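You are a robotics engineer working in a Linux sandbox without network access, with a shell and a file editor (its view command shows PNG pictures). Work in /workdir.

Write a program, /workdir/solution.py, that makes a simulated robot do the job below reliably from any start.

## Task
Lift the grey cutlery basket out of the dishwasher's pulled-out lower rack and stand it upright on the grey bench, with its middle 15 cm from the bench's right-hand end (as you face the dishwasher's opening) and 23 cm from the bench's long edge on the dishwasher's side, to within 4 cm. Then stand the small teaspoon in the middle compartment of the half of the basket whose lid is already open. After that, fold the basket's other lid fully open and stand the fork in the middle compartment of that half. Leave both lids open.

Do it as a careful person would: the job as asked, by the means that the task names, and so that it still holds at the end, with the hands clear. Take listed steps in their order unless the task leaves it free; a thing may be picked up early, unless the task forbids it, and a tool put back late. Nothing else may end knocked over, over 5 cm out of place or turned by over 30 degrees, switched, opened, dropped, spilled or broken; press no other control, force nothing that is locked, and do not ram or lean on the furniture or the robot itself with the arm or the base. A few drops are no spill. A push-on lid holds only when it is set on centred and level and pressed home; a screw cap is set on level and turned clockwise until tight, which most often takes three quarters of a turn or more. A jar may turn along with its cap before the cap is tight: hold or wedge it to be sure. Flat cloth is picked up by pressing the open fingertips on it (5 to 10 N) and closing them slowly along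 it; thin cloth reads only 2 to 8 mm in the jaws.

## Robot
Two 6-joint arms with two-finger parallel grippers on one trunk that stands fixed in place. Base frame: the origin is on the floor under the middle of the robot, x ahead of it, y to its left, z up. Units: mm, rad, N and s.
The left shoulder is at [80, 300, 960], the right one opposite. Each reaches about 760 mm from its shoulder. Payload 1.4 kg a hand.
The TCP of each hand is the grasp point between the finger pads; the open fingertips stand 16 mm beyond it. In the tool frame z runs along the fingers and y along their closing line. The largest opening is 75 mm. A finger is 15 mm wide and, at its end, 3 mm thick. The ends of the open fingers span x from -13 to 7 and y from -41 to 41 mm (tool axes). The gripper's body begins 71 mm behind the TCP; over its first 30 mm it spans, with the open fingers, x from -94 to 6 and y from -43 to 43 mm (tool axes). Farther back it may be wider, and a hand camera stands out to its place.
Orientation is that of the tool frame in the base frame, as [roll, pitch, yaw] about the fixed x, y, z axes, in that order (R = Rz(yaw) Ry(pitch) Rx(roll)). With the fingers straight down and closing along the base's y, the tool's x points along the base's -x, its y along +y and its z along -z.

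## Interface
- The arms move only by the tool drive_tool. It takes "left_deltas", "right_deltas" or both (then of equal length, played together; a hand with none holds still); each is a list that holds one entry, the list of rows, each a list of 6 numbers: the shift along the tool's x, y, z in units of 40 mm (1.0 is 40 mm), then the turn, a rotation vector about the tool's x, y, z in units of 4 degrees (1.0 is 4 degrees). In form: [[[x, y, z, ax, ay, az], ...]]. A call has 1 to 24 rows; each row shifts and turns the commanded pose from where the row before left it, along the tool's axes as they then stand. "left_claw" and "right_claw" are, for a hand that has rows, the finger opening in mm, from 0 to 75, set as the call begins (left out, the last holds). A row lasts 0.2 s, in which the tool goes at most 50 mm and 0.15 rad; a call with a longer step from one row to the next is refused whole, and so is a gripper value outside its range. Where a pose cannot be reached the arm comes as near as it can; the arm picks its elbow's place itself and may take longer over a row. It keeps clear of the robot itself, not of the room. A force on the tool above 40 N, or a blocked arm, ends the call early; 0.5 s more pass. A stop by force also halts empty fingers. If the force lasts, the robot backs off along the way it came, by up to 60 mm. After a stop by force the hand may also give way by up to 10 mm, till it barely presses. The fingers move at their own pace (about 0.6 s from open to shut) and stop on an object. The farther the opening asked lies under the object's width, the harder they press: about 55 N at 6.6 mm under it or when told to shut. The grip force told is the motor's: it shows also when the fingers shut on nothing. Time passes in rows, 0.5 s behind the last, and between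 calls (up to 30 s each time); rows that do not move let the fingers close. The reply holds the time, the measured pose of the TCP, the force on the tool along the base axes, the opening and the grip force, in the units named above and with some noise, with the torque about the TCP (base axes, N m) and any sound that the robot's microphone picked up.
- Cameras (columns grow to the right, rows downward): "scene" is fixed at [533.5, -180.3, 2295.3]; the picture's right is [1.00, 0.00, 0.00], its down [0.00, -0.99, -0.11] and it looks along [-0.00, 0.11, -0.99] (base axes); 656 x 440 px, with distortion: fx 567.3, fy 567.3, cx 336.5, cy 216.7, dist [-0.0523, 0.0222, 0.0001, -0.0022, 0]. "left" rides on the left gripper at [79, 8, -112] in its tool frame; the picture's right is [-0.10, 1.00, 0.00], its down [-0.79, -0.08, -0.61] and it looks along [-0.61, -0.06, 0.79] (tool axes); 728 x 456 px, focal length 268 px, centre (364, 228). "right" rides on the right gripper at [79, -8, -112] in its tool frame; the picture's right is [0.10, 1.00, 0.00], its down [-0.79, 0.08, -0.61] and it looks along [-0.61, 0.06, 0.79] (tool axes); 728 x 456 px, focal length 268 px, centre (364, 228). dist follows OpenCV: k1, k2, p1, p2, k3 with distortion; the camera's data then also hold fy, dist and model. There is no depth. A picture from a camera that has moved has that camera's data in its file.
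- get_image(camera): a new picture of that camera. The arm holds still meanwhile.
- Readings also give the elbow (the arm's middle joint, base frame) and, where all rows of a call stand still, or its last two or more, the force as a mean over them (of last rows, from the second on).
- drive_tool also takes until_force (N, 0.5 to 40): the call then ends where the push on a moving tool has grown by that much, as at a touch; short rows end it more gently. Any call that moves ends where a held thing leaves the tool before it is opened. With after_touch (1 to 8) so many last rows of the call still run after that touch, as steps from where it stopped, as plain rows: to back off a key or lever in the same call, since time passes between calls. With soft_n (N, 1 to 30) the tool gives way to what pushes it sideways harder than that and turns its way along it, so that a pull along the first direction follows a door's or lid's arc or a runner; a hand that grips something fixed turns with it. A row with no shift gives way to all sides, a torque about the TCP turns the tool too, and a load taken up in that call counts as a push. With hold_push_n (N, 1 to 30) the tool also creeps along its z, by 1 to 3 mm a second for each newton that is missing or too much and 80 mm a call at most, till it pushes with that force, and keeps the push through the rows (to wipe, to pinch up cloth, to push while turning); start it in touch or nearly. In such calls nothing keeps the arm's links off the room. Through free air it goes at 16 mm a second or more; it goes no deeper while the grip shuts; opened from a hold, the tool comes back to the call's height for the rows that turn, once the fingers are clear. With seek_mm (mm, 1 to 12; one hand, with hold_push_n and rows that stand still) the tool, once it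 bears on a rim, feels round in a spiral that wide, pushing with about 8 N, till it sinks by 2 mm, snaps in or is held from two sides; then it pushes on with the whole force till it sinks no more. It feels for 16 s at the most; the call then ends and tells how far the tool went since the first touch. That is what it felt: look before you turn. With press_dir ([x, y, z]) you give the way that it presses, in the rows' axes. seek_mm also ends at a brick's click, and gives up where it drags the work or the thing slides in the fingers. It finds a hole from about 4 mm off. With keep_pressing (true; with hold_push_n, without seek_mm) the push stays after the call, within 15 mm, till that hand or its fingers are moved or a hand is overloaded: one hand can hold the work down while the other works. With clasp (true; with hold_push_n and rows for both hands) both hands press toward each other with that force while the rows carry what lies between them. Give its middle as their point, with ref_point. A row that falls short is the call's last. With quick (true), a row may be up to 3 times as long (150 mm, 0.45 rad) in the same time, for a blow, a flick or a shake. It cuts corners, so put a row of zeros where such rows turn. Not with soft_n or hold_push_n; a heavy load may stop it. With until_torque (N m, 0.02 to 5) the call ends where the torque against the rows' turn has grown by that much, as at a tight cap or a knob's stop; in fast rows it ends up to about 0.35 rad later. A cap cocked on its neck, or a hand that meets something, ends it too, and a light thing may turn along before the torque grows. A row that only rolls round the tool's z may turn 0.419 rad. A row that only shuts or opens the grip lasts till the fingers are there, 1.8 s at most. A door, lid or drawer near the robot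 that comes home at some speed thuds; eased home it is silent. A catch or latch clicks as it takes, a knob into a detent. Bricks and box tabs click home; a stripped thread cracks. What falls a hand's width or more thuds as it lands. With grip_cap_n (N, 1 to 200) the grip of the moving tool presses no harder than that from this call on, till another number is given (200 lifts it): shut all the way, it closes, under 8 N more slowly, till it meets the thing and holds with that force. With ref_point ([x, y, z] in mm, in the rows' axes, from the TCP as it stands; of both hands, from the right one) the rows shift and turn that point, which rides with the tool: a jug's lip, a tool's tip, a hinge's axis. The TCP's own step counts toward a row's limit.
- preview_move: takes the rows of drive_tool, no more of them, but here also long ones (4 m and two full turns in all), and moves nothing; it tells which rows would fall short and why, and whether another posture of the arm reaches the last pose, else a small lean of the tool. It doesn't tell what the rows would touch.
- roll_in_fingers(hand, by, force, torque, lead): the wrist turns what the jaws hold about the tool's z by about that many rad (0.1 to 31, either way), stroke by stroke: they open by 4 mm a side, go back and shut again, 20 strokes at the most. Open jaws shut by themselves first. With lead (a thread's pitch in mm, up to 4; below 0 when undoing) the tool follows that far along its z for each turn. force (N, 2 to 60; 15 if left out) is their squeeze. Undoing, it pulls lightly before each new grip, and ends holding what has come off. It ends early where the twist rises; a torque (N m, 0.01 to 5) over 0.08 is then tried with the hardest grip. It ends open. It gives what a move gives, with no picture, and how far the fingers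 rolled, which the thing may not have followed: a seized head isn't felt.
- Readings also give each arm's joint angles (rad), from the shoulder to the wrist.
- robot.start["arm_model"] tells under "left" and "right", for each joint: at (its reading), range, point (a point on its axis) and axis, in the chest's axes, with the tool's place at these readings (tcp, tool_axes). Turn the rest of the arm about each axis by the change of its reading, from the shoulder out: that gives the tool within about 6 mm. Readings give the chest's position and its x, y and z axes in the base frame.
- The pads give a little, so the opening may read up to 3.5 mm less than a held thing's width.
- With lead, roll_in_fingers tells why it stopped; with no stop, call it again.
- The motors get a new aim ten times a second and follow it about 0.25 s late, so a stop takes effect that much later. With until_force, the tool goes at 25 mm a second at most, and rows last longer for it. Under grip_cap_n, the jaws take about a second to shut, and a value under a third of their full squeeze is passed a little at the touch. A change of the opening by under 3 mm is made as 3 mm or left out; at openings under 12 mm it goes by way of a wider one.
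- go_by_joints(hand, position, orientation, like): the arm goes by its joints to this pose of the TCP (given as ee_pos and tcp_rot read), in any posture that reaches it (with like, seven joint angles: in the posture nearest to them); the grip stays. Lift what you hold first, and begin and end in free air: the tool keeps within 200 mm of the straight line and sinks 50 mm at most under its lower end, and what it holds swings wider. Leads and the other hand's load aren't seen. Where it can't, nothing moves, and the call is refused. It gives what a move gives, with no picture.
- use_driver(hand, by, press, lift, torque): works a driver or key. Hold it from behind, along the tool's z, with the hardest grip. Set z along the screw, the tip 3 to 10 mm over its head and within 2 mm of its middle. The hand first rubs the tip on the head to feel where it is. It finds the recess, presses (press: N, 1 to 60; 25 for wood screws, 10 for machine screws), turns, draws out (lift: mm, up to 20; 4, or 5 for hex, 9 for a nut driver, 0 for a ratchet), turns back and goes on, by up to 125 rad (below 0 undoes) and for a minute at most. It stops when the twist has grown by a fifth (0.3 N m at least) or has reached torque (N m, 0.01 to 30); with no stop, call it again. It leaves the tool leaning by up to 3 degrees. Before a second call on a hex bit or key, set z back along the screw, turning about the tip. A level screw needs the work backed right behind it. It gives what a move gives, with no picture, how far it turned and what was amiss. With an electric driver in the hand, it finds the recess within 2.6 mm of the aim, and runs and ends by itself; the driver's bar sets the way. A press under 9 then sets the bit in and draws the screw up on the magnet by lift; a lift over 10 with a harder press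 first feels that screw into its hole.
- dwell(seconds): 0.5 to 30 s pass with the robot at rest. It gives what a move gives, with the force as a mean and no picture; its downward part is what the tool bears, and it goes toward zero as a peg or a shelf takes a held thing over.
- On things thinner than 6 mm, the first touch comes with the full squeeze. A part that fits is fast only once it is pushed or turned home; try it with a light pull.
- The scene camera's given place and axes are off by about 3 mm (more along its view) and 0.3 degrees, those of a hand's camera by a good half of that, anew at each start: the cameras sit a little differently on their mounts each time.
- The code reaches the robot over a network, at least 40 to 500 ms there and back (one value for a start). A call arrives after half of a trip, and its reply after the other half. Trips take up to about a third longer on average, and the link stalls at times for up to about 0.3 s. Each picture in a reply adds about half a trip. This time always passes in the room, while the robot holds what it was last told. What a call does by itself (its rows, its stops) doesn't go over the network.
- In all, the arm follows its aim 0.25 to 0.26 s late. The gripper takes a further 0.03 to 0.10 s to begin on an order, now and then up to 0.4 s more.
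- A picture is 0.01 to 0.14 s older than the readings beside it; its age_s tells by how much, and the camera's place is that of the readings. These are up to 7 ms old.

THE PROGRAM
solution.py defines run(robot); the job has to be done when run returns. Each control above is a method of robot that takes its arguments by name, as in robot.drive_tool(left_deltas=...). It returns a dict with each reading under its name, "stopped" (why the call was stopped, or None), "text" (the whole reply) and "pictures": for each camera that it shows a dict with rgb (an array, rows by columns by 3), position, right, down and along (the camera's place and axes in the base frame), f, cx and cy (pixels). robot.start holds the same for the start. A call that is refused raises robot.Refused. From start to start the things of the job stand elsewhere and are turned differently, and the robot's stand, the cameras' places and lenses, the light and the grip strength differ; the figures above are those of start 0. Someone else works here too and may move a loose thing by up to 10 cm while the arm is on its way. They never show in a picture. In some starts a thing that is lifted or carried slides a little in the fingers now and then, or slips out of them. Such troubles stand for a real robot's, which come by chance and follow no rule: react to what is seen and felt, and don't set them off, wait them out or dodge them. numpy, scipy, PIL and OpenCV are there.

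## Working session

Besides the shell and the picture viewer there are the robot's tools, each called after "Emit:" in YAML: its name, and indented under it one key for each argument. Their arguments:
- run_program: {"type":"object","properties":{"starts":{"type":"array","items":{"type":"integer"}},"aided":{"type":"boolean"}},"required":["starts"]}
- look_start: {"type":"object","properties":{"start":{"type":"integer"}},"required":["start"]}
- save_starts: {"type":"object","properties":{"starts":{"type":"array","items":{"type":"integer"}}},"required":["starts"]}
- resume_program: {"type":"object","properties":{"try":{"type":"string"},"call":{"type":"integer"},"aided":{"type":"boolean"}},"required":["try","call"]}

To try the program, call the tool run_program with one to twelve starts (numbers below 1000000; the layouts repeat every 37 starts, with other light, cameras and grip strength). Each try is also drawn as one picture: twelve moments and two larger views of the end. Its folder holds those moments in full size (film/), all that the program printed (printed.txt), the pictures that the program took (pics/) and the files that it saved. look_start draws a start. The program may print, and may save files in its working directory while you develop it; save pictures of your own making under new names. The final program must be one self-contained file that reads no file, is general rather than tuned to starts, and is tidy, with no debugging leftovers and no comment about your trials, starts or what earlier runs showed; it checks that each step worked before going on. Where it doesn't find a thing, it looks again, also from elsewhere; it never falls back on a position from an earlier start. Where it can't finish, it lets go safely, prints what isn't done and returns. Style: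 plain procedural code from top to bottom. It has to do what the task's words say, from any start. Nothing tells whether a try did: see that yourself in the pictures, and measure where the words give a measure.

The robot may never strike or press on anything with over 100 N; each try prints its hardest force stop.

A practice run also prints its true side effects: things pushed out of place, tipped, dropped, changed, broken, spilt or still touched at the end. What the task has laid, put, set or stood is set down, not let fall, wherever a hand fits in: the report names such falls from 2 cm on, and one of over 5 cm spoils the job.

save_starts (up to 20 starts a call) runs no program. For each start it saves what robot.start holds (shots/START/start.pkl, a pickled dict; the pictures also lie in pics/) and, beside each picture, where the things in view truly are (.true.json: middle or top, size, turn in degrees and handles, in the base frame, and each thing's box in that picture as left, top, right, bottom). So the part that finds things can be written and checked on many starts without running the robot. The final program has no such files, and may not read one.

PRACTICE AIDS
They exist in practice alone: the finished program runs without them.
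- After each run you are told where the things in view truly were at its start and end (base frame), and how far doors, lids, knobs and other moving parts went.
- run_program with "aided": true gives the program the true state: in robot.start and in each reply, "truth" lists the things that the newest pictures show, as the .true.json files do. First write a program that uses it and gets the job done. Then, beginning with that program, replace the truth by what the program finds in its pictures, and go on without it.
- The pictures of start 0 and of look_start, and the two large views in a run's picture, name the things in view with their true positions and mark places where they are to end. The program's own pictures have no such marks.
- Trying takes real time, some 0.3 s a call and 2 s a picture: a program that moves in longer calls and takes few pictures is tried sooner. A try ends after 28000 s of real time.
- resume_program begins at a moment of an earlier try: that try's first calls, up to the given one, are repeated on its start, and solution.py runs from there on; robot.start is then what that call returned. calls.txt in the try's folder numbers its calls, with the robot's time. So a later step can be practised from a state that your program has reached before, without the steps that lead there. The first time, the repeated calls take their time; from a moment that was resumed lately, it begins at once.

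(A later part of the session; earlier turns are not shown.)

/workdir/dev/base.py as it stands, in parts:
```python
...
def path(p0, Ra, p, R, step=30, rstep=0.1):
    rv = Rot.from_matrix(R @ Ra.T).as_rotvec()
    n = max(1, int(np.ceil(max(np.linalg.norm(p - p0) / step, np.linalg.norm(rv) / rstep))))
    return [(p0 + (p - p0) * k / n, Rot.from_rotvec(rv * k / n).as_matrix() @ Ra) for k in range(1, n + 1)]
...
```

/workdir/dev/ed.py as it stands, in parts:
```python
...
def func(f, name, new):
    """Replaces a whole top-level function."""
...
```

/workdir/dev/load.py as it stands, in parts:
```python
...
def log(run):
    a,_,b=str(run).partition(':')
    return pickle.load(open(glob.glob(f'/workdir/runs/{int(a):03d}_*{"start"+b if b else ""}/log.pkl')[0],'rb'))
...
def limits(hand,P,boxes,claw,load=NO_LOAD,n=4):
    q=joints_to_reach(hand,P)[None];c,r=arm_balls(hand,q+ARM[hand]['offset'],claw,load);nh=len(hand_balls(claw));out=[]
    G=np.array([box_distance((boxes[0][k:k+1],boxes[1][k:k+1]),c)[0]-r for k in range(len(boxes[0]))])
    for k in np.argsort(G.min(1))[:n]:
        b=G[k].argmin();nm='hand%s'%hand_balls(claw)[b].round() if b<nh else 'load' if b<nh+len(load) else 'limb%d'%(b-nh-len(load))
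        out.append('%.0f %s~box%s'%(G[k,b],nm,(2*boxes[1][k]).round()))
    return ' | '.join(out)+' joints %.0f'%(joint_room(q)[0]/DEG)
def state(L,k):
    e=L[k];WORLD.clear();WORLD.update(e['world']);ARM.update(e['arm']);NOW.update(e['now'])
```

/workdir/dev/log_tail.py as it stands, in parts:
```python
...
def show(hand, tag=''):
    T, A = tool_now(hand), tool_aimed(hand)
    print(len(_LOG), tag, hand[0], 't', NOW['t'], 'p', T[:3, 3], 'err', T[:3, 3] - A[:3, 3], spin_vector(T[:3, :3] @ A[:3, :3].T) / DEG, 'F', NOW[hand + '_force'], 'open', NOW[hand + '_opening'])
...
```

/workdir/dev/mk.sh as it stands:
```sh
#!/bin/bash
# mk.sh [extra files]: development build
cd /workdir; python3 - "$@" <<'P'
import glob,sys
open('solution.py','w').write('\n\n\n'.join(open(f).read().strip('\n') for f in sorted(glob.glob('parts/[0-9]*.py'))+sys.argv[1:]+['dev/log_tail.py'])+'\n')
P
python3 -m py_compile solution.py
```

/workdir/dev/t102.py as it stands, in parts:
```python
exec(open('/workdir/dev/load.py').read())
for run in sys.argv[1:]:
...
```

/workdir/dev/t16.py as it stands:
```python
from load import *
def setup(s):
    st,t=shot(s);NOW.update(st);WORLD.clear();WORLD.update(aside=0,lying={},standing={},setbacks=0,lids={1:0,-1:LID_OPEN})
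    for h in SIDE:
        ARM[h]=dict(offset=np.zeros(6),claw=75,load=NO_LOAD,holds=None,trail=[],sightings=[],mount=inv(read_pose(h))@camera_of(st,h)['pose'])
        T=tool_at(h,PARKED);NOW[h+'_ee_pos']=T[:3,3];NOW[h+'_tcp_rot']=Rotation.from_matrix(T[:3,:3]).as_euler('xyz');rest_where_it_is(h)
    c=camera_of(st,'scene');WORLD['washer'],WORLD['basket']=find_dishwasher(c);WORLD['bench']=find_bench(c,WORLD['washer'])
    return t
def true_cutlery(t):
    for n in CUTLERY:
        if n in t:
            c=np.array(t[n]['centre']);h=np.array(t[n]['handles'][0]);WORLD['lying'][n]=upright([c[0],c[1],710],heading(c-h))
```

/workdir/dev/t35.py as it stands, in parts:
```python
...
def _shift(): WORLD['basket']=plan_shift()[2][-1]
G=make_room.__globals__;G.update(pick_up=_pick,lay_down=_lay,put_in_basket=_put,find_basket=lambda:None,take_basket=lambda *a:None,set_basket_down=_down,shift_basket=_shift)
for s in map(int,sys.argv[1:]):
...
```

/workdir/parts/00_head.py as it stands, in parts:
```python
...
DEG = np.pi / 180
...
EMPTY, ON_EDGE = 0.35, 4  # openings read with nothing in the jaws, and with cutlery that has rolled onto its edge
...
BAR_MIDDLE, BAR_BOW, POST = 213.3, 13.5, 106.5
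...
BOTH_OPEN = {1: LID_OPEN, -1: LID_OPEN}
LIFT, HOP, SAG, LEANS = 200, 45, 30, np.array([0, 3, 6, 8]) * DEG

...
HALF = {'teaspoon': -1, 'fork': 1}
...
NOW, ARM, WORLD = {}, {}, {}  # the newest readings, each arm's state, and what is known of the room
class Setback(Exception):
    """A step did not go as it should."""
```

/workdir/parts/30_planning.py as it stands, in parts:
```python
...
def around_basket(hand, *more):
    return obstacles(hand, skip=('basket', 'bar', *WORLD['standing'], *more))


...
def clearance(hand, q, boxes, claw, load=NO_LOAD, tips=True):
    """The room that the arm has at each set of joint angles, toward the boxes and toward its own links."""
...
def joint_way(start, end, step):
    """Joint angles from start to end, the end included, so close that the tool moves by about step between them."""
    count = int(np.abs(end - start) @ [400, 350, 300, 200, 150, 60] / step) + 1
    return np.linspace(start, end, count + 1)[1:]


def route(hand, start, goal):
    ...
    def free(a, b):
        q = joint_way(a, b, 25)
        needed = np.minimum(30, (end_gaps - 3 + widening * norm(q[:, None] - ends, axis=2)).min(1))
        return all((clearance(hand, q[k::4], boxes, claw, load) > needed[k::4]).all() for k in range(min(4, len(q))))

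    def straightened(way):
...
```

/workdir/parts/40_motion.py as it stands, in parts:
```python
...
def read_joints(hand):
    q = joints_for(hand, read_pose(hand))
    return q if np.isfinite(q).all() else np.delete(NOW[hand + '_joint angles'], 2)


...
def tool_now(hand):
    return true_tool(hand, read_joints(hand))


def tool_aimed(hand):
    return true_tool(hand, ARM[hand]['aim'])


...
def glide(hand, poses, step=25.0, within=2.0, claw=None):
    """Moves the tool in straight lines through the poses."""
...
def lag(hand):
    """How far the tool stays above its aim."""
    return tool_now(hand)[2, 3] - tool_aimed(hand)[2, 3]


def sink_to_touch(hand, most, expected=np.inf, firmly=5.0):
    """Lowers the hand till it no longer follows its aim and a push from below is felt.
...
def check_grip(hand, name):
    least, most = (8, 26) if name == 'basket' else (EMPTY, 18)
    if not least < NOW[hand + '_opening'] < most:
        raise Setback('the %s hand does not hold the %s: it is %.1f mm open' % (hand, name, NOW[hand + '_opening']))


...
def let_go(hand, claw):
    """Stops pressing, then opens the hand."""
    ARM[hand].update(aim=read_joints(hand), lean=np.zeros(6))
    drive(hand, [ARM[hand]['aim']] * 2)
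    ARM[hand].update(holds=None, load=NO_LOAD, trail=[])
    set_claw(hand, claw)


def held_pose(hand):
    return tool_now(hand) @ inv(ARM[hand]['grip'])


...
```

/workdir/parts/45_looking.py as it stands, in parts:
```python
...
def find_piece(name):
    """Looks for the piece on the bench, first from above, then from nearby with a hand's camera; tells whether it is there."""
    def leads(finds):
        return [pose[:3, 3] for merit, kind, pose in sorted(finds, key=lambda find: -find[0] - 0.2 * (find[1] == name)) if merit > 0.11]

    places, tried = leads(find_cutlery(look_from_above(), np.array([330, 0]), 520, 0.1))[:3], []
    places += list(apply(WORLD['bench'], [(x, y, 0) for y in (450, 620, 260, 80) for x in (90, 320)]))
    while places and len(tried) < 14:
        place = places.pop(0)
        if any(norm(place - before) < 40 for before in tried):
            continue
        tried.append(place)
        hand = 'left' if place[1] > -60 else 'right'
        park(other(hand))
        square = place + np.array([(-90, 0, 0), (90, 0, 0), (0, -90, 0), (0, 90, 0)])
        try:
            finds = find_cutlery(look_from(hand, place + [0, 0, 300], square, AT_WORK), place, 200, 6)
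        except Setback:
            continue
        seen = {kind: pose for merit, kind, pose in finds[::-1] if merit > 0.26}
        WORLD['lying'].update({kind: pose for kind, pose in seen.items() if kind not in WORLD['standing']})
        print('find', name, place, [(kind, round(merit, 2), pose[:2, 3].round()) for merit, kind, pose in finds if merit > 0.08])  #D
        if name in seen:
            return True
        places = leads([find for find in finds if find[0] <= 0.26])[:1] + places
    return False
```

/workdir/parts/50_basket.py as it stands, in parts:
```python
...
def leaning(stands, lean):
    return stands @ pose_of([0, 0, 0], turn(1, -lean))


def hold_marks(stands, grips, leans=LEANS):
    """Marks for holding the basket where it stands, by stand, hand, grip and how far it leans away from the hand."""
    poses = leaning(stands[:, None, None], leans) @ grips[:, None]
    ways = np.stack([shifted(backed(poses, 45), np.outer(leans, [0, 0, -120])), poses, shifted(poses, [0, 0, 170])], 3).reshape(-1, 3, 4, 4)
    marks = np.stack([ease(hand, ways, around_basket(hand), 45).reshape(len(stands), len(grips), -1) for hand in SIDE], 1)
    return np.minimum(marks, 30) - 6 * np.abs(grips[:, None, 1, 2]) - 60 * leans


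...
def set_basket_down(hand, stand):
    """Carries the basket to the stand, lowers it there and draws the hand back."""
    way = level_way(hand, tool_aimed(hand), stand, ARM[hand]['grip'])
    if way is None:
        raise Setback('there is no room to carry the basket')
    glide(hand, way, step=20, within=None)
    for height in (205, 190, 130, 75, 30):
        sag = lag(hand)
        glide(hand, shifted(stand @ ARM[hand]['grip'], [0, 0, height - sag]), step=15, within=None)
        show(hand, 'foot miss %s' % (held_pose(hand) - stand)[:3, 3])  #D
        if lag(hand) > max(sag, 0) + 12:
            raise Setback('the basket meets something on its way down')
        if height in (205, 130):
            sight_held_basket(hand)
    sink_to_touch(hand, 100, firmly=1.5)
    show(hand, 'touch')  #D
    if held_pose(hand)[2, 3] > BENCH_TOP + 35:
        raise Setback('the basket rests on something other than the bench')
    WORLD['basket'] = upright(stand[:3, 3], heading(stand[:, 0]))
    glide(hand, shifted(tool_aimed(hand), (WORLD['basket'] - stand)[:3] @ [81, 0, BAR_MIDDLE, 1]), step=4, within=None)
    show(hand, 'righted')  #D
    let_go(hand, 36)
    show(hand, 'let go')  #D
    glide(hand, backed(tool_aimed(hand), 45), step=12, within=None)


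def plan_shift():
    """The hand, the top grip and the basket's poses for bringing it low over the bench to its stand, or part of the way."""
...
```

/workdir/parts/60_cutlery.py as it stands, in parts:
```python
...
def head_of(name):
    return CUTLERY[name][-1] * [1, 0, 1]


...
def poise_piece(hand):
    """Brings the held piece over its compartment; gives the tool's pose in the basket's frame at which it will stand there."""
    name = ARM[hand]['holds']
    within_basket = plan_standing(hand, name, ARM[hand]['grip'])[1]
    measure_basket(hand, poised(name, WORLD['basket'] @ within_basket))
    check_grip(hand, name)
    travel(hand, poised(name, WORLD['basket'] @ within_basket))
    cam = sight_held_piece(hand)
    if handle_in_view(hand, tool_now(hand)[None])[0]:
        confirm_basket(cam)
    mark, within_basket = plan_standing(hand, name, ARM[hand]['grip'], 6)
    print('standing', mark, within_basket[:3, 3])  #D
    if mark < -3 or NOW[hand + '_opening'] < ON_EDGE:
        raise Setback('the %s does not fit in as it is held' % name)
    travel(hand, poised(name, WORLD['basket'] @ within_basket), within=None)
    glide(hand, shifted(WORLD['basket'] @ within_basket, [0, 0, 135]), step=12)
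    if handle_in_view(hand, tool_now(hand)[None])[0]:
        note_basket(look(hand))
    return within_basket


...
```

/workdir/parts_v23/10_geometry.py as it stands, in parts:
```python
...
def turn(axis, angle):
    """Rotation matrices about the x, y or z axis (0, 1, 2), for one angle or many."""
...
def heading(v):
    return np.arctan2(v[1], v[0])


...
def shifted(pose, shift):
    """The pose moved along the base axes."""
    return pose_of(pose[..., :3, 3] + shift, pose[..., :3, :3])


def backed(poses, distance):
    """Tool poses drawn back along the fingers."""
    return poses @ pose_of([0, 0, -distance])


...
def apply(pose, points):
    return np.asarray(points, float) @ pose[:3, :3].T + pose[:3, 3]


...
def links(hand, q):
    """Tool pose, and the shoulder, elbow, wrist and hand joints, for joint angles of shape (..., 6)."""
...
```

View /workdir/runs/025_start60/film.png

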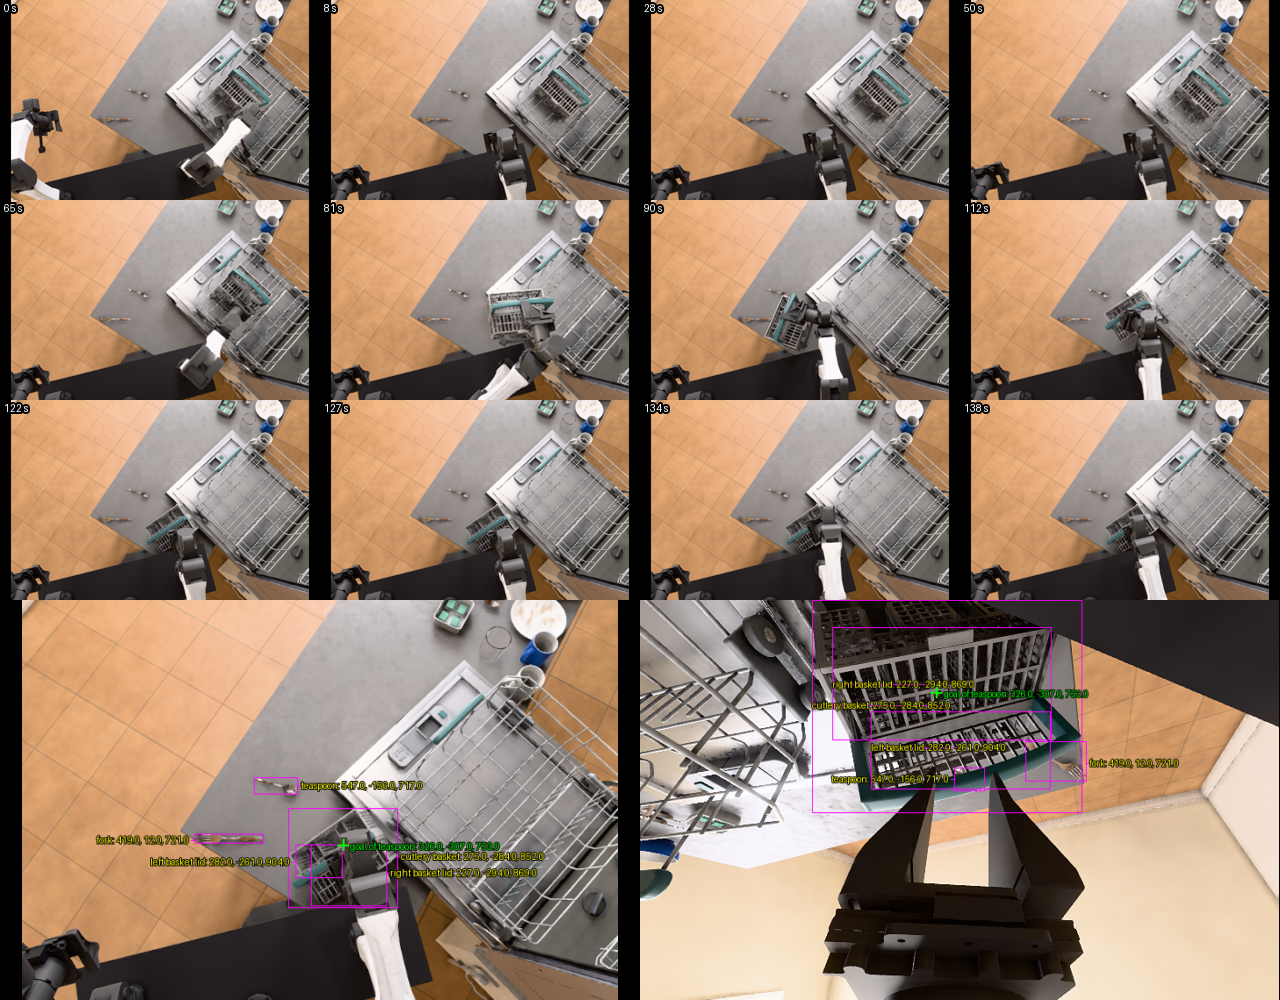

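```bash
cd /workdir && export OMP_NUM_THREADS=1 OPENBLAS_NUM_THREADS=1; cat > dev/t103.py <<'E'
from load import *
st,L=log('25:60')
for k in range(43,50):
    state(L,k)
    r=L[k]['reply']
    if L[k]['call']!='drive_tool': continue
    NOW.update(r)
    h='right'
    print(k+1,L[k]['where'][-3:],tool_now(h)[:3,3],read_joints(h)/DEG,r[h+'_elbow'], r['stopped'], r[h+'_force'])
    print('    ',limits(h,tool_now(h),around_basket(h),36))
    print('    ',[x.round() for x in links(h,read_joints(h)+ARM[h]['offset'])[1:5]])
print(WORLD['washer'],WORLD['bench'])
for t in L[50]['reply'].get('truth',[]) or st['truth']: print(t)
E
python3 dev/t103.py
```

```text
44 ['sink_to_touch', 'glide', 'drive'] [ 329.8 -189.6  932.4] [ -9.5  11.2 164.7 -68.   27.3  71.9] [129.8, -312.0, 1219.2] None [0.0, 0.5, 6.5]
     63 limb0~box[520. 508. 145.] | 67 hand[  87.    0. -114.   22.]~box[96. 96. 69.] | 69 hand[  87.    0. -114.   22.]~box[242. 864.  63.] | 110 hand[-84. -34. -73.  12.]~box[550. 610.  45.] joints 10
     [array([  79., -305.,  960.]), array([ 132., -317., 1218.]), array([ 207., -335.,  978.]), array([ 275., -351.,  954.])]
45 ['set_basket_down', 'glide', 'drive'] [ 311.8 -213.5  930. ] [-17.    9.4 165.  -58.7  18.5  63.2] [119.9, -317.9, 1219.9] None [2.6, 3.0, -0.1]
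     37 limb0~box[520. 508. 145.] | 49 hand[  87.    0. -114.   22.]~box[96. 96. 69.] | 60 hand[  87.    0. -114.   22.]~box[242. 864.  63.] | 99 hand[-84. -34. -73.  12.]~box[550. 610.  45.] joints 10
     [array([  79., -307.,  960.]), array([ 122., -324., 1220.]), array([ 200., -353.,  982.]), array([ 261., -377.,  948.])]
46 ['set_basket_down', 'let_go', 'drive'] [ 310.  -213.8  931.3] [-17.3   9.  165.  -58.   17.7  62.8] [119.0, -318.1, 1221.1] None [1.7, 1.5, -3.4]
     37 limb0~box[520. 508. 145.] | 47 hand[  87.    0. -114.   22.]~box[96. 96. 69.] | 60 hand[  87.    0. -114.   22.]~box[242. 864.  63.] | 100 hand[-84. -34. -73.  12.]~box[550. 610.  45.] joints 10
     [array([  79., -307.,  960.]), array([ 120., -323., 1220.]), array([ 199., -354.,  983.]), array([ 261., -378.,  949.])]
47 ['let_go', 'set_claw', 'drive'] [ 309.7 -213.9  931.6] [-17.3   9.  165.1 -58.2  17.7  63. ] [119.0, -318.1, 1221.1] None [0.5, 0.6, 0.4]
     37 limb0~box[520. 508. 145.] | 47 hand[  87.    0. -114.   22.]~box[96. 96. 69.] | 61 hand[  87.    0. -114.   22.]~box[242. 864.  63.] | 100 hand[-84. -34. -73.  12.]~box[550. 610.  45.] joints 10
     [array([  79., -307.,  960.]), array([ 120., -323., 1220.]), array([ 199., -354.,  983.]), array([ 261., -378.,  949.])]
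48 ['set_basket_down', 'glide', 'drive'] [ 294.7 -240.3  931.7] [-25.5   2.  156.8  -7.2  12.4  26. ] [86.9, -313.0, 1224.0] stopped in row 4 (right hand): the arm was blocked (forearm on something outside); the commanded pose is now the measured one [-0.3, -1.6, 1.5]
     -12 limb0~box[520. 508. 145.] | 32 hand[  87.    0. -114.   22.]~box[96. 96. 69.] | 59 hand[  87.    0. -114.   22.]~box[242. 864.  63.] | 90 hand[-84. -34. -73.  12.]~box[550. 610.  45.] joints 10
     [array([  77., -310.,  960.]), array([  88., -316., 1224.]), array([ 214., -387., 1017.]), array([ 243., -403.,  951.])]
49 ['come_free', 'retrace', 'drive'] [ 306.  -223.8  930.1] [-20.2   6.4 163.8 -46.3  15.9  55.6] [106.0, -316.9, 1221.9] None [-2.1, -1.6, 2.6]
     22 limb0~box[520. 508. 145.] | 43 hand[  87.    0. -114.   22.]~box[96. 96. 69.] | 60 hand[  87.    0. -114.   22.]~box[242. 864.  63.] | 94 hand[-84. -34. -73.  12.]~box[550. 610.  45.] joints 11
     [array([  78., -308.,  960.]), array([ 108., -322., 1222.]), array([ 200., -363.,  991.]), array([ 255., -387.,  948.])]
50 ['park', 'travel', 'drive'] [ 302.9 -265.2 1055.1] [ -9.2 -39.1 127.8  42.9  67.7  17.3] [-84.9, -276.0, 1165.0] None [-0.4, 0.4, -5.2]
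     99 limb4~box[96. 96. 69.] | 154 hand[-35. -29. -15.   2.]~box[520. 508. 145.] | 167 limb4~box[242. 864.  63.] | 176 limb3~box[  80.   80. 1144.] joints 45
     [array([  79., -305.,  960.]), array([ -80., -267., 1167.]), array([ 157., -323., 1232.]), array([ 210., -335., 1182.])]
[[   0.5    0.9    0.   517.1]
 [  -0.9    0.5    0.  -637.2]
 [   0.     0.     1.     0. ]
 [   0.     0.     0.     1. ]] [[   0.7    0.7    0.   -33.1]
 [  -0.7    0.7    0.  -364.2]
 [   0.     0.     1.   710. ]
 [   0.     0.     0.     1. ]]
{'name': 'cutlery basket', 'centre': [275.0, -284.0, 853.0], 'size': [164.0, 227.0, 219.0], 'yaw': -161.0, 'tilt': 21, 'foot_top_z': [709.0, 996.0], 'handles': [[262.0, -250.0, 948.0]]}
{'name': 'loading bench', 'top': [803.0, -682.0, 710.0], 'size': [1620.0, 710.0], 'yaw': 135.0}
{'name': 'teaspoon', 'centre': [547.0, -156.0, 717.0], 'size': [140.0, 29.0, 14.0], 'yaw': -123.0, 'tilt': 0, 'foot_top_z': [710.0, 724.0], 'handles': [[557.0, -140.0, 717.0]]}
{'name': 'right basket lid', 'centre': [227.0, -294.0, 869.0], 'handles': [[191.0, -306.0, 868.0]], 'moves': 'turns', 'axis': [-0.3, 0.89, -0.35], 'pivot': [262.0, -282.0, 869.0], 'now': -0.0, 'shut_open': [0.0, 86.0]}
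{'name': 'fork', 'centre': [419.0, 12.0, 721.0], 'size': [195.0, 25.0, 22.0], 'yaw': 76.0, 'tilt': 0, 'foot_top_z': [710.0, 732.0], 'handles': [[413.0, -14.0, 717.0]]}
{'name': 'left basket lid', 'centre': [282.0, -261.0, 904.0], 'handles': [[280.0, -248.0, 940.0]], 'moves': 'turns', 'axis': [0.3, -0.89, 0.35], 'pivot': [284.0, -274.0, 870.0], 'now': 86.0, 'shut_open': [0.0, 86.0]}
```

```bash
cd /workdir && export OMP_NUM_THREADS=1 OPENBLAS_NUM_THREADS=1; cp -r parts parts_v28; cat > /tmp/e.py <<'E'
import sys;sys.path.insert(0,'/workdir/dev');from ed import *
# route: fine steps where little room is asked for
sub('30',"""        q = joint_way(a, b, 25)
        needed = np.minimum(30, (end_gaps - 3 + widening * norm(q[:, None] - ends, axis=2)).min(1))
        return all((clearance(hand, q[k::4], boxes, claw, load) > needed[k::4]).all() for k in range(min(4, len(q))))
""","""        q = joint_way(a, b, 6)[::-1]
        needed = np.minimum(30, (end_gaps - 3 + widening * norm(q[:, None] - ends, axis=2)).min(1))
        checked = np.flatnonzero((np.arange(len(q)) % 4 == 0) | (needed < 20))
        return all((clearance(hand, q[part], boxes, claw, load) > needed[part]).all() for part in (checked[k::4] for k in range(4)) if len(part))
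""")
# withdrawal from the righted basket
sub('50',"""def hold_marks(stands, grips, leans=LEANS):""","""def righting(stands):
    \"\"\"How the handle moves when a basket that leans in these poses comes down flat.\"\"\"
    return (turn(2, heading(stands[..., :3, 0].T).T) - stands[..., :3, :3]) @ [81, 0, BAR_MIDDLE]


def hold_marks(stands, grips, leans=LEANS):""")
sub('50',"""    poses = leaning(stands[:, None, None], leans) @ grips[:, None]
    ways = np.stack([shifted(backed(poses, 45), np.outer(leans, [0, 0, -120])), poses, shifted(poses, [0, 0, 170])], 3).reshape(-1, 3, 4, 4)
""","""    leant = leaning(stands[:, None, None], leans)
    poses = leant @ grips[:, None]
    ways = np.stack([shifted(backed(poses, DRAW_BACK), righting(leant)), poses, shifted(poses, [0, 0, 170])], 3).reshape(-1, 3, 4, 4)
""")
sub('50',"""shifted(tool_aimed(hand), (WORLD['basket'] - stand)[:3] @ [81, 0, BAR_MIDDLE, 1]), step=4""","""shifted(tool_aimed(hand), righting(stand)), step=4""")
sub('50',"""    glide(hand, backed(tool_aimed(hand), 45), step=12, within=None)


def plan_shift""","""    glide(hand, backed(tool_aimed(hand), DRAW_BACK), step=12, within=None)


def plan_shift""")
sub('00',"LIFT, HOP, SAG, LEANS = 200, 45, 30,","LIFT, HOP, SAG, DRAW_BACK, LEANS = 200, 45, 30, 40,")
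# on-edge holds are put back early, and put up with after several setbacks
sub('40',"""    least, most = (8, 26) if name == 'basket' else (EMPTY, 18)
""","""    \"\"\"Gives the step up if the jaws are not as wide as the thing; cutlery on its edge is put up with only after several setbacks.\"\"\"
    least, most = (8, 26) if name == 'basket' else (ON_EDGE if WORLD['setbacks'] < 5 else EMPTY, 18)
""")
sub('60',"""    if mark < -3 or NOW[hand + '_opening'] < ON_EDGE:
""","""    if mark < -3:
""")
func('60','put_in_basket','''def foot_in_basket(hand):
    return apply(inv(WORLD['basket']) @ held_pose(hand), head_of(ARM[hand]['holds']))


def lower_piece(hand, pose):
    """Lowers the held piece, head first, till it stands on the floor of its compartment."""
    name = ARM[hand]['holds']
    for height in (125, 90, 50, 15):
        glide(hand, shifted(pose, [0, 0, height]), step=10, within=1.5 if height > 50 else None)
        show(hand, 'foot %s' % foot_in_basket(hand))  #D
        if lag(hand) > 12:
            raise Setback('the %s meets something on its way in' % name)
    sink_to_touch(hand, 56, pose[2, 3])
    show(hand, 'touch %s' % foot_in_basket(hand))  #D
    if (np.abs(foot_in_basket(hand) - [41 * HALF[name], 0, 7]) > [38, 28, 19]).any():
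        raise Setback('the %s is not on the floor of its compartment' % name)


def put_in_basket(hand):
    """Stands the held piece in its compartment; if it slips out while its head is still above the walls, it is looked for."""
    name = ARM[hand]['holds']
    within_basket = poise_piece(hand)
    pose = WORLD['basket'] @ within_basket
    check_grip(hand, name)
    try:
        lower_piece(hand, pose)
    except Setback:
        if NOW[hand + '_opening'] > EMPTY and 'left the tool' not in str(NOW['stopped']):
            raise
        print('The %s slipped out of the fingers on its way into the compartment.' % name)
        show(hand, 'slipped %s' % foot_in_basket(hand))  #D
    inside = foot_in_basket(hand)[2] < 80
    let_go(hand, 24)
    glide(hand, shifted(pose, [0, 0, 125]), step=10, within=None)
    if inside or not find_piece(name):
        WORLD['standing'][name] = HALF[name]
''')
sub('45',"""        WORLD['lying'].update({kind: pose for kind, pose in seen.items() if kind not in WORLD['standing']})
""","""        WORLD['lying'].update({kind: pose for kind, pose in seen.items() if kind == name or kind not in {**WORLD['standing'], **WORLD['lying']}})
""")
E
python3 /tmp/e.py && dev/mk.sh && cat dev/t35.py dev/t91.py
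```

```text
from t16 import *
import t16,load
def _lay(hand,place): WORLD['lying'][_lay.name]=place
def _pick(hand,name,hold,skew=None): _lay.name=name
def _put(hand): WORLD['standing'][_lay.name]=HALF[_lay.name];WORLD['lying'].pop(_lay.name);print('  in by',hand)
def _down(hand,stand): WORLD['basket']=upright(stand[:3,3],heading(stand[:,0]))
def _shift(): WORLD['basket']=plan_shift()[2][-1]
G=make_room.__globals__;G.update(pick_up=_pick,lay_down=_lay,put_in_basket=_put,find_basket=lambda:None,take_basket=lambda *a:None,set_basket_down=_down,shift_basket=_shift)
for s in map(int,sys.argv[1:]):
    t=setup(s);true_cutlery(t);t0=time.time();print('== start',s)
    try:
        place_basket();print(' time %.1f'%(time.time()-t0),'lid %.1f %s'%plan_lid(1)[:2])
        stand_piece('teaspoon');WORLD['lids'][1]=LID_OPEN;stand_piece('fork');print(' time %.1f'%(time.time()-t0))
    except Setback as e: print('SETBACK',e)
from t16 import *
for s in map(int,sys.argv[1:]):
    t=setup(s);true_cutlery(t);t0=time.time();print('== start',s,basket_goal(),{n:p[:2,3] for n,p in WORLD['lying'].items()})
    stands,room=supposing({'lying':{}},stands_at_goal)
    for S,r in zip(stands,room):
        if r>-2:
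            sh={'basket':S,'lying':{}};op={'basket':S,'lids':BOTH_OPEN,'lying':{}}
            print(round(heading(S[:,0])/DEG),(S[:3,3]-basket_goal())[:2],'room %.1f'%r,'lid %.1f %s'%supposing(sh,plan_lid,1)[:2],[[round(supposing(op, plan_standing, hand, name, end_grips(name)[0])[0],1) for hand in SIDE] for name in CUTLERY])
    WORLD['stand']=supposing({'lying':{}},plan_stand)
    hand,grip,stand=plan_carry();print(time.time()-t0)
    WORLD['basket']=upright(stand[:3,3],heading(stand[:,0]));plan_shift();print(time.time()-t0)
```

```bash
cd /workdir && export OMP_NUM_THREADS=1 OPENBLAS_NUM_THREADS=1; cat dev/t16.py; (python3 dev/t35.py 22 0 5 > /tmp/a.txt 2>&1 &) ; python3 dev/t35.py 23 12 27; cat /tmp/a.txt
```

```text
from load import *
def setup(s):
    st,t=shot(s);NOW.update(st);WORLD.clear();WORLD.update(aside=0,lying={},standing={},setbacks=0,lids={1:0,-1:LID_OPEN})
    for h in SIDE:
        ARM[h]=dict(offset=np.zeros(6),claw=75,load=NO_LOAD,holds=None,trail=[],sightings=[],mount=inv(read_pose(h))@camera_of(st,h)['pose'])
        T=tool_at(h,PARKED);NOW[h+'_ee_pos']=T[:3,3];NOW[h+'_tcp_rot']=Rotation.from_matrix(T[:3,:3]).as_euler('xyz');rest_where_it_is(h)
    c=camera_of(st,'scene');WORLD['washer'],WORLD['basket']=find_dishwasher(c);WORLD['bench']=find_bench(c,WORLD['washer'])
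    return t
def true_cutlery(t):
    for n in CUTLERY:
        if n in t:
            c=np.array(t[n]['centre']);h=np.array(t[n]['handles'][0]);WORLD['lying'][n]=upright([c[0],c[1],710],heading(c-h))
== start 23
basket off by [ 126.  -384.3  127.1]
stand [ 247.7 -278.4  710. ] 0.1000000000000065 worth 2.915511489509579 4.482666015625 2
carry right [-57.   0.   0.] 1.0 8.0 [ 350.1 -170.3  710. ] -125.10000000000002 21.62241959042722
room for teaspoon 36.0 36.0 27.81415
room for fork 36.0 36.0 16.540092
basket off by [120.4 134.1   0. ]
shift 28 28 29.1017506129067 right [  0. -35. 203.] [ 0.  0. -1.] room 4.482666015625
basket off by [18. 26.  0.]
 time 3.7 lid 2.9 left
basket off by [18. 26.  0.]
teaspoon options 3r56/-48 [-205.2]
relay teaspoon 33.18928170000993 right [ 544.4 -266.1  710. ] -70.09999999999998 [-0.4  0.  -0.9] 0.0
basket off by [18. 26.  0.]
teaspoon options 3r56/-48 [30.]
  in by right
basket off by [18. 26.  0.]
fork options 13l56/-56 11l64/-56 10l74/-56 [-205.2 -205.2 -205.2]
relay fork 36.0 left [417.6   9.9 710. ] -125.10000000000001 [-0.1  0.  -1. ] 0.0
basket off by [18. 26.  0.]
fork options 13l56/-56 11l64/-56 10l74/-56 [30. 30. 30.]
  in by left
 time 15.8
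== start 12
basket off by [ 361.8 -180.5  127. ]
stand [376.5 -86.8 710. ] -104.9 worth 20.041188382095527 20.041188382095527 5
carry right [-57.   0.   0.] 1.0 3.0 [376.5 -86.8 710. ] -104.9 23.00628662109375
room for teaspoon 36.0 36.0 45.375435
room for fork 36.0 36.0 211.2262
basket off by [-6. 18.  0.]
 time 3.5 lid 29.7 right
basket off by [-6. 18.  0.]
teaspoon options 12l64/-48 12l56/-48 10l74/-48 [-47.6 -40.1 -47.1]
relay teaspoon 36.0 left [367.  130.2 710. ] -154.90000000000003 [-0.7  0.  -0.7] 0.0
basket off by [-6. 18.  0.]
teaspoon options 12l64/-48 12l56/-48 10l74/-48 [ 17.7 -26.2  30. ]
  in by left
basket off by [-6. 18.  0.]
fork options 14r56/-56 13r64/-56 13r64/-72 13r56/-72 13r74/-56 10r64/-56u 10r48/-72u 10r48/-56u 10r56/-72u 10r56/-56u 10r64/-72u [-205.2 -205.2 -205.2 -205.2 -205.2 -205.2 -205.2 -205.2 -205.2 -205.2 -205.2]
relay fork 20.835250854492188 left [336.9 220.1 710. ] 120.09999999999998 [ 0.  0. -1.] 0.0
basket off by [-6. 18.  0.]
fork options 14r56/-56 13r64/-56 13r64/-72 13r56/-72 13r74/-56 10r64/-56u 10r48/-72u 10r48/-56u 10r56/-72u 10r56/-56u 10r64/-72u [   9.2   20.8   10.4   -1.1    9.4 -205.2   -5.3    6.    -0.6   10.7   -2.6]
  in by right
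 time 18.6
== start 27
basket off by [ 366.6 -189.4  127.5]
stand [384.9 -35.9 710. ] -105.0 worth 23.955050851498413 23.955050851498413 5
carry right [-56.8  -5.    0. ] 1.0 3.0 [384.9 -35.9 710. ] -105.0 20.74993287781647
room for teaspoon 36.0 36.0 166.72557
room for fork 36.0 36.0 120.607735
basket off by [-2. 14.  0.]
 time 4.0 lid 45.5 right
basket off by [-2. 14.  0.]
teaspoon options 12l64/-48 12l56/-48 10l74/-48 [-50.1 -50.5 -53.4]
relay teaspoon 36.0 left [536.3 290.4 710. ] -74.90000000000003 [ 0.4  0.  -0.9] 0.0
basket off by [-2. 14.  0.]
teaspoon options 12l64/-48 12l56/-48 10l74/-48 [30. 30. 30.]
  in by left
basket off by [-2. 14.  0.]
fork options 14r56/-56 14r64/-56 13r64/-72 13r56/-72 11r74/-56 10r48/-56u 10r48/-72u 10r56/-56u 10r64/-56u [-16.1  -3.5 -13.2 -32.   -4.2 -25.6 -36.9 -19.1  -9.8]
relay fork 28.143848709898638 left [431.5 170.2 710. ] -4.900000000000015 [ 0.  0. -1.] 0.0
basket off by [-2. 14.  0.]
fork options 14r56/-56 14r64/-56 13r64/-72 13r56/-72 11r74/-56 10r48/-56u 10r48/-72u 10r56/-56u 10r64/-56u [  28.1   21.3   23.6   24.4    2.5   22.2   22.4    4.5 -205.2]
  in by right
 time 20.6
```

```bash
cd /workdir && cat /tmp/a.txt
```

```text
(no output)
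```

```bash
cd /workdir && sleep 20; cat /tmp/a.txt; grep -c . solution.py
```

```text
== start 22
basket off by [ 124.9 -391.3  127.2]
stand [ 264.5 -286.9  710. ] 10.200000000000003 worth 3.5525665283203125 3.5525665283203125 5
carry right [-32.7 -46.7   0. ] -1.0 3.0 [ 447.2 -198.1  710. ] 95.2 18.40088363270355
room for teaspoon 36.0 36.0 33.58706
room for fork 36.0 36.0 -26.552551
early relay fork 24.600494384765625 left [397.1 -21.5 710. ] 45.20000000000002 [-0.4  0.  -0.9] 0.0
basket off by [204.7 106.8   0. ]
shift 19 19 27.39527733499605 right [  0. -35. 203.] [-0.  -0.2 -1. ] room 3.5525665283203125
basket off by [22. 18.  0.]
 time 5.5 lid 11.3 left
basket off by [22. 18.  0.]
teaspoon options 3r56/-48 [-205.2]
relay teaspoon 36.0 right [ 535.6 -222.5  710. ] -69.79999999999997 [-0.6  0.  -0.8] 0.0
basket off by [22. 18.  0.]
teaspoon options 3r56/-48 [30.]
  in by right
basket off by [22. 18.  0.]
fork options 14l56/-56 13l64/-56 12l56/-72 10l74/-56 9l74/-72 [-29.6 -16.6 -40.9 -17.8 -17.4]
relay fork 36.0 left [397.1 -21.5 710. ] -124.80000000000003 [-0.3  0.  -1. ] 0.0
basket off by [22. 18.  0.]
fork options 14l56/-56 13l64/-56 12l56/-72 10l74/-56 9l74/-72 [30. 30. 30. 30. 30.]
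  in by left
 time 17.5
== start 0
basket off by [ 364.4 -186.6  127. ]
stand [332.4 -33.  710. ] -104.9 worth 21.57952880859375 21.57952880859375 5
carry right [-57.   0.   0.] 1.0 6.0 [332.4 -33.  710. ] -104.9 23.056640625
room for teaspoon 36.0 36.0 168.74277
room for fork 18.923614501953125 18.923614501953125 83.38018
basket off by [-2. 14.  0.]
 time 3.8 lid 48.0 right
basket off by [-2. 14.  0.]
teaspoon options 12l64/-48 12l56/-48 10l74/-48 [26.2 30.  12.2]
  in by left
basket off by [-2. 14.  0.]
fork options 13r56/-72 13r64/-56 13r56/-56 13r64/-72 11r74/-56 10r48/-72u 10r48/-56u 10r56/-72u [-191.4 -191.9 -192.7 -190.6 -192.   -36.9  -36.9  -40.4]
relay fork 14.332437853751255 left [304. 203. 710.] 60.09999999999999 [-0.6  0.  -0.8] 0.0
basket off by [-2. 14.  0.]
fork options 13r56/-72 13r64/-56 13r56/-56 13r64/-72 11r74/-56 10r48/-72u 10r48/-56u 10r56/-72u [-203.2 -203.5 -204.  -202.7 -203.5  -18.   -12.7   -5.5]
relay fork 16.287071228027344 left [409.  203.1 710. ] 0.09999999999999377 [-0.4  0.  -0.9] 0.0
basket off by [-2. 14.  0.]
fork options 13r56/-72 13r64/-56 13r56/-56 13r64/-72 11r74/-56 10r48/-72u 10r48/-56u 10r56/-72u [   7.3   11.9   16.3    6.7 -205.2   -0.9   10.8   -2.8]
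  in by right
 time 22.7
== start 5
basket off by [ 365.6 -191.1  127.3]
stand [330.4 -72.5 710. ] -105.0 worth 24.182373046875 24.182373046875 6
carry right [-57.   0.   0.] 1.0 6.0 [330.4 -72.5 710. ] -105.0 23.10272216796875
room for teaspoon 27.253173828125 27.253173828125 198.51958
room for fork 36.0 36.0 268.18564
basket off by [ 2. 14.  0.]
 time 4.4 lid 43.2 right
basket off by [ 2. 14.  0.]
teaspoon options 12l64/-48 12l56/-48 10l74/-48 [-205.2 -205.2 -205.2]
relay teaspoon 27.253173828125 left [478.8 163.2 710. ] -110.09999999999998 [-0.4  0.  -0.9] 0.0
basket off by [ 2. 14.  0.]
teaspoon options 12l64/-48 12l56/-48 10l74/-48 [30. 30. 30.]
  in by left
basket off by [ 2. 14.  0.]
fork options 14r64/-56 13r56/-56 13r56/-72 13r64/-72 13r74/-56 11r48/-72u 10r64/-56u 10r48/-56u 10r56/-72u 10r56/-56u [-205.2 -205.2 -205.2 -205.2 -205.2 -205.2 -205.2 -205.2 -205.2 -205.2]
relay fork 30.547500610351562 left [433.8 148.3 710. ] -5.100000000000002 [-0.3  0.  -1. ] 0.0
basket off by [ 2. 14.  0.]
fork options 14r64/-56 13r56/-56 13r56/-72 13r64/-72 13r74/-56 11r48/-72u 10r64/-56u 10r48/-56u 10r56/-72u 10r56/-56u [21.5 24.5 30.  28.1 15.4 24.8  8.4 30.  30.  28.4]
  in by right
 time 21.9
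1417
```

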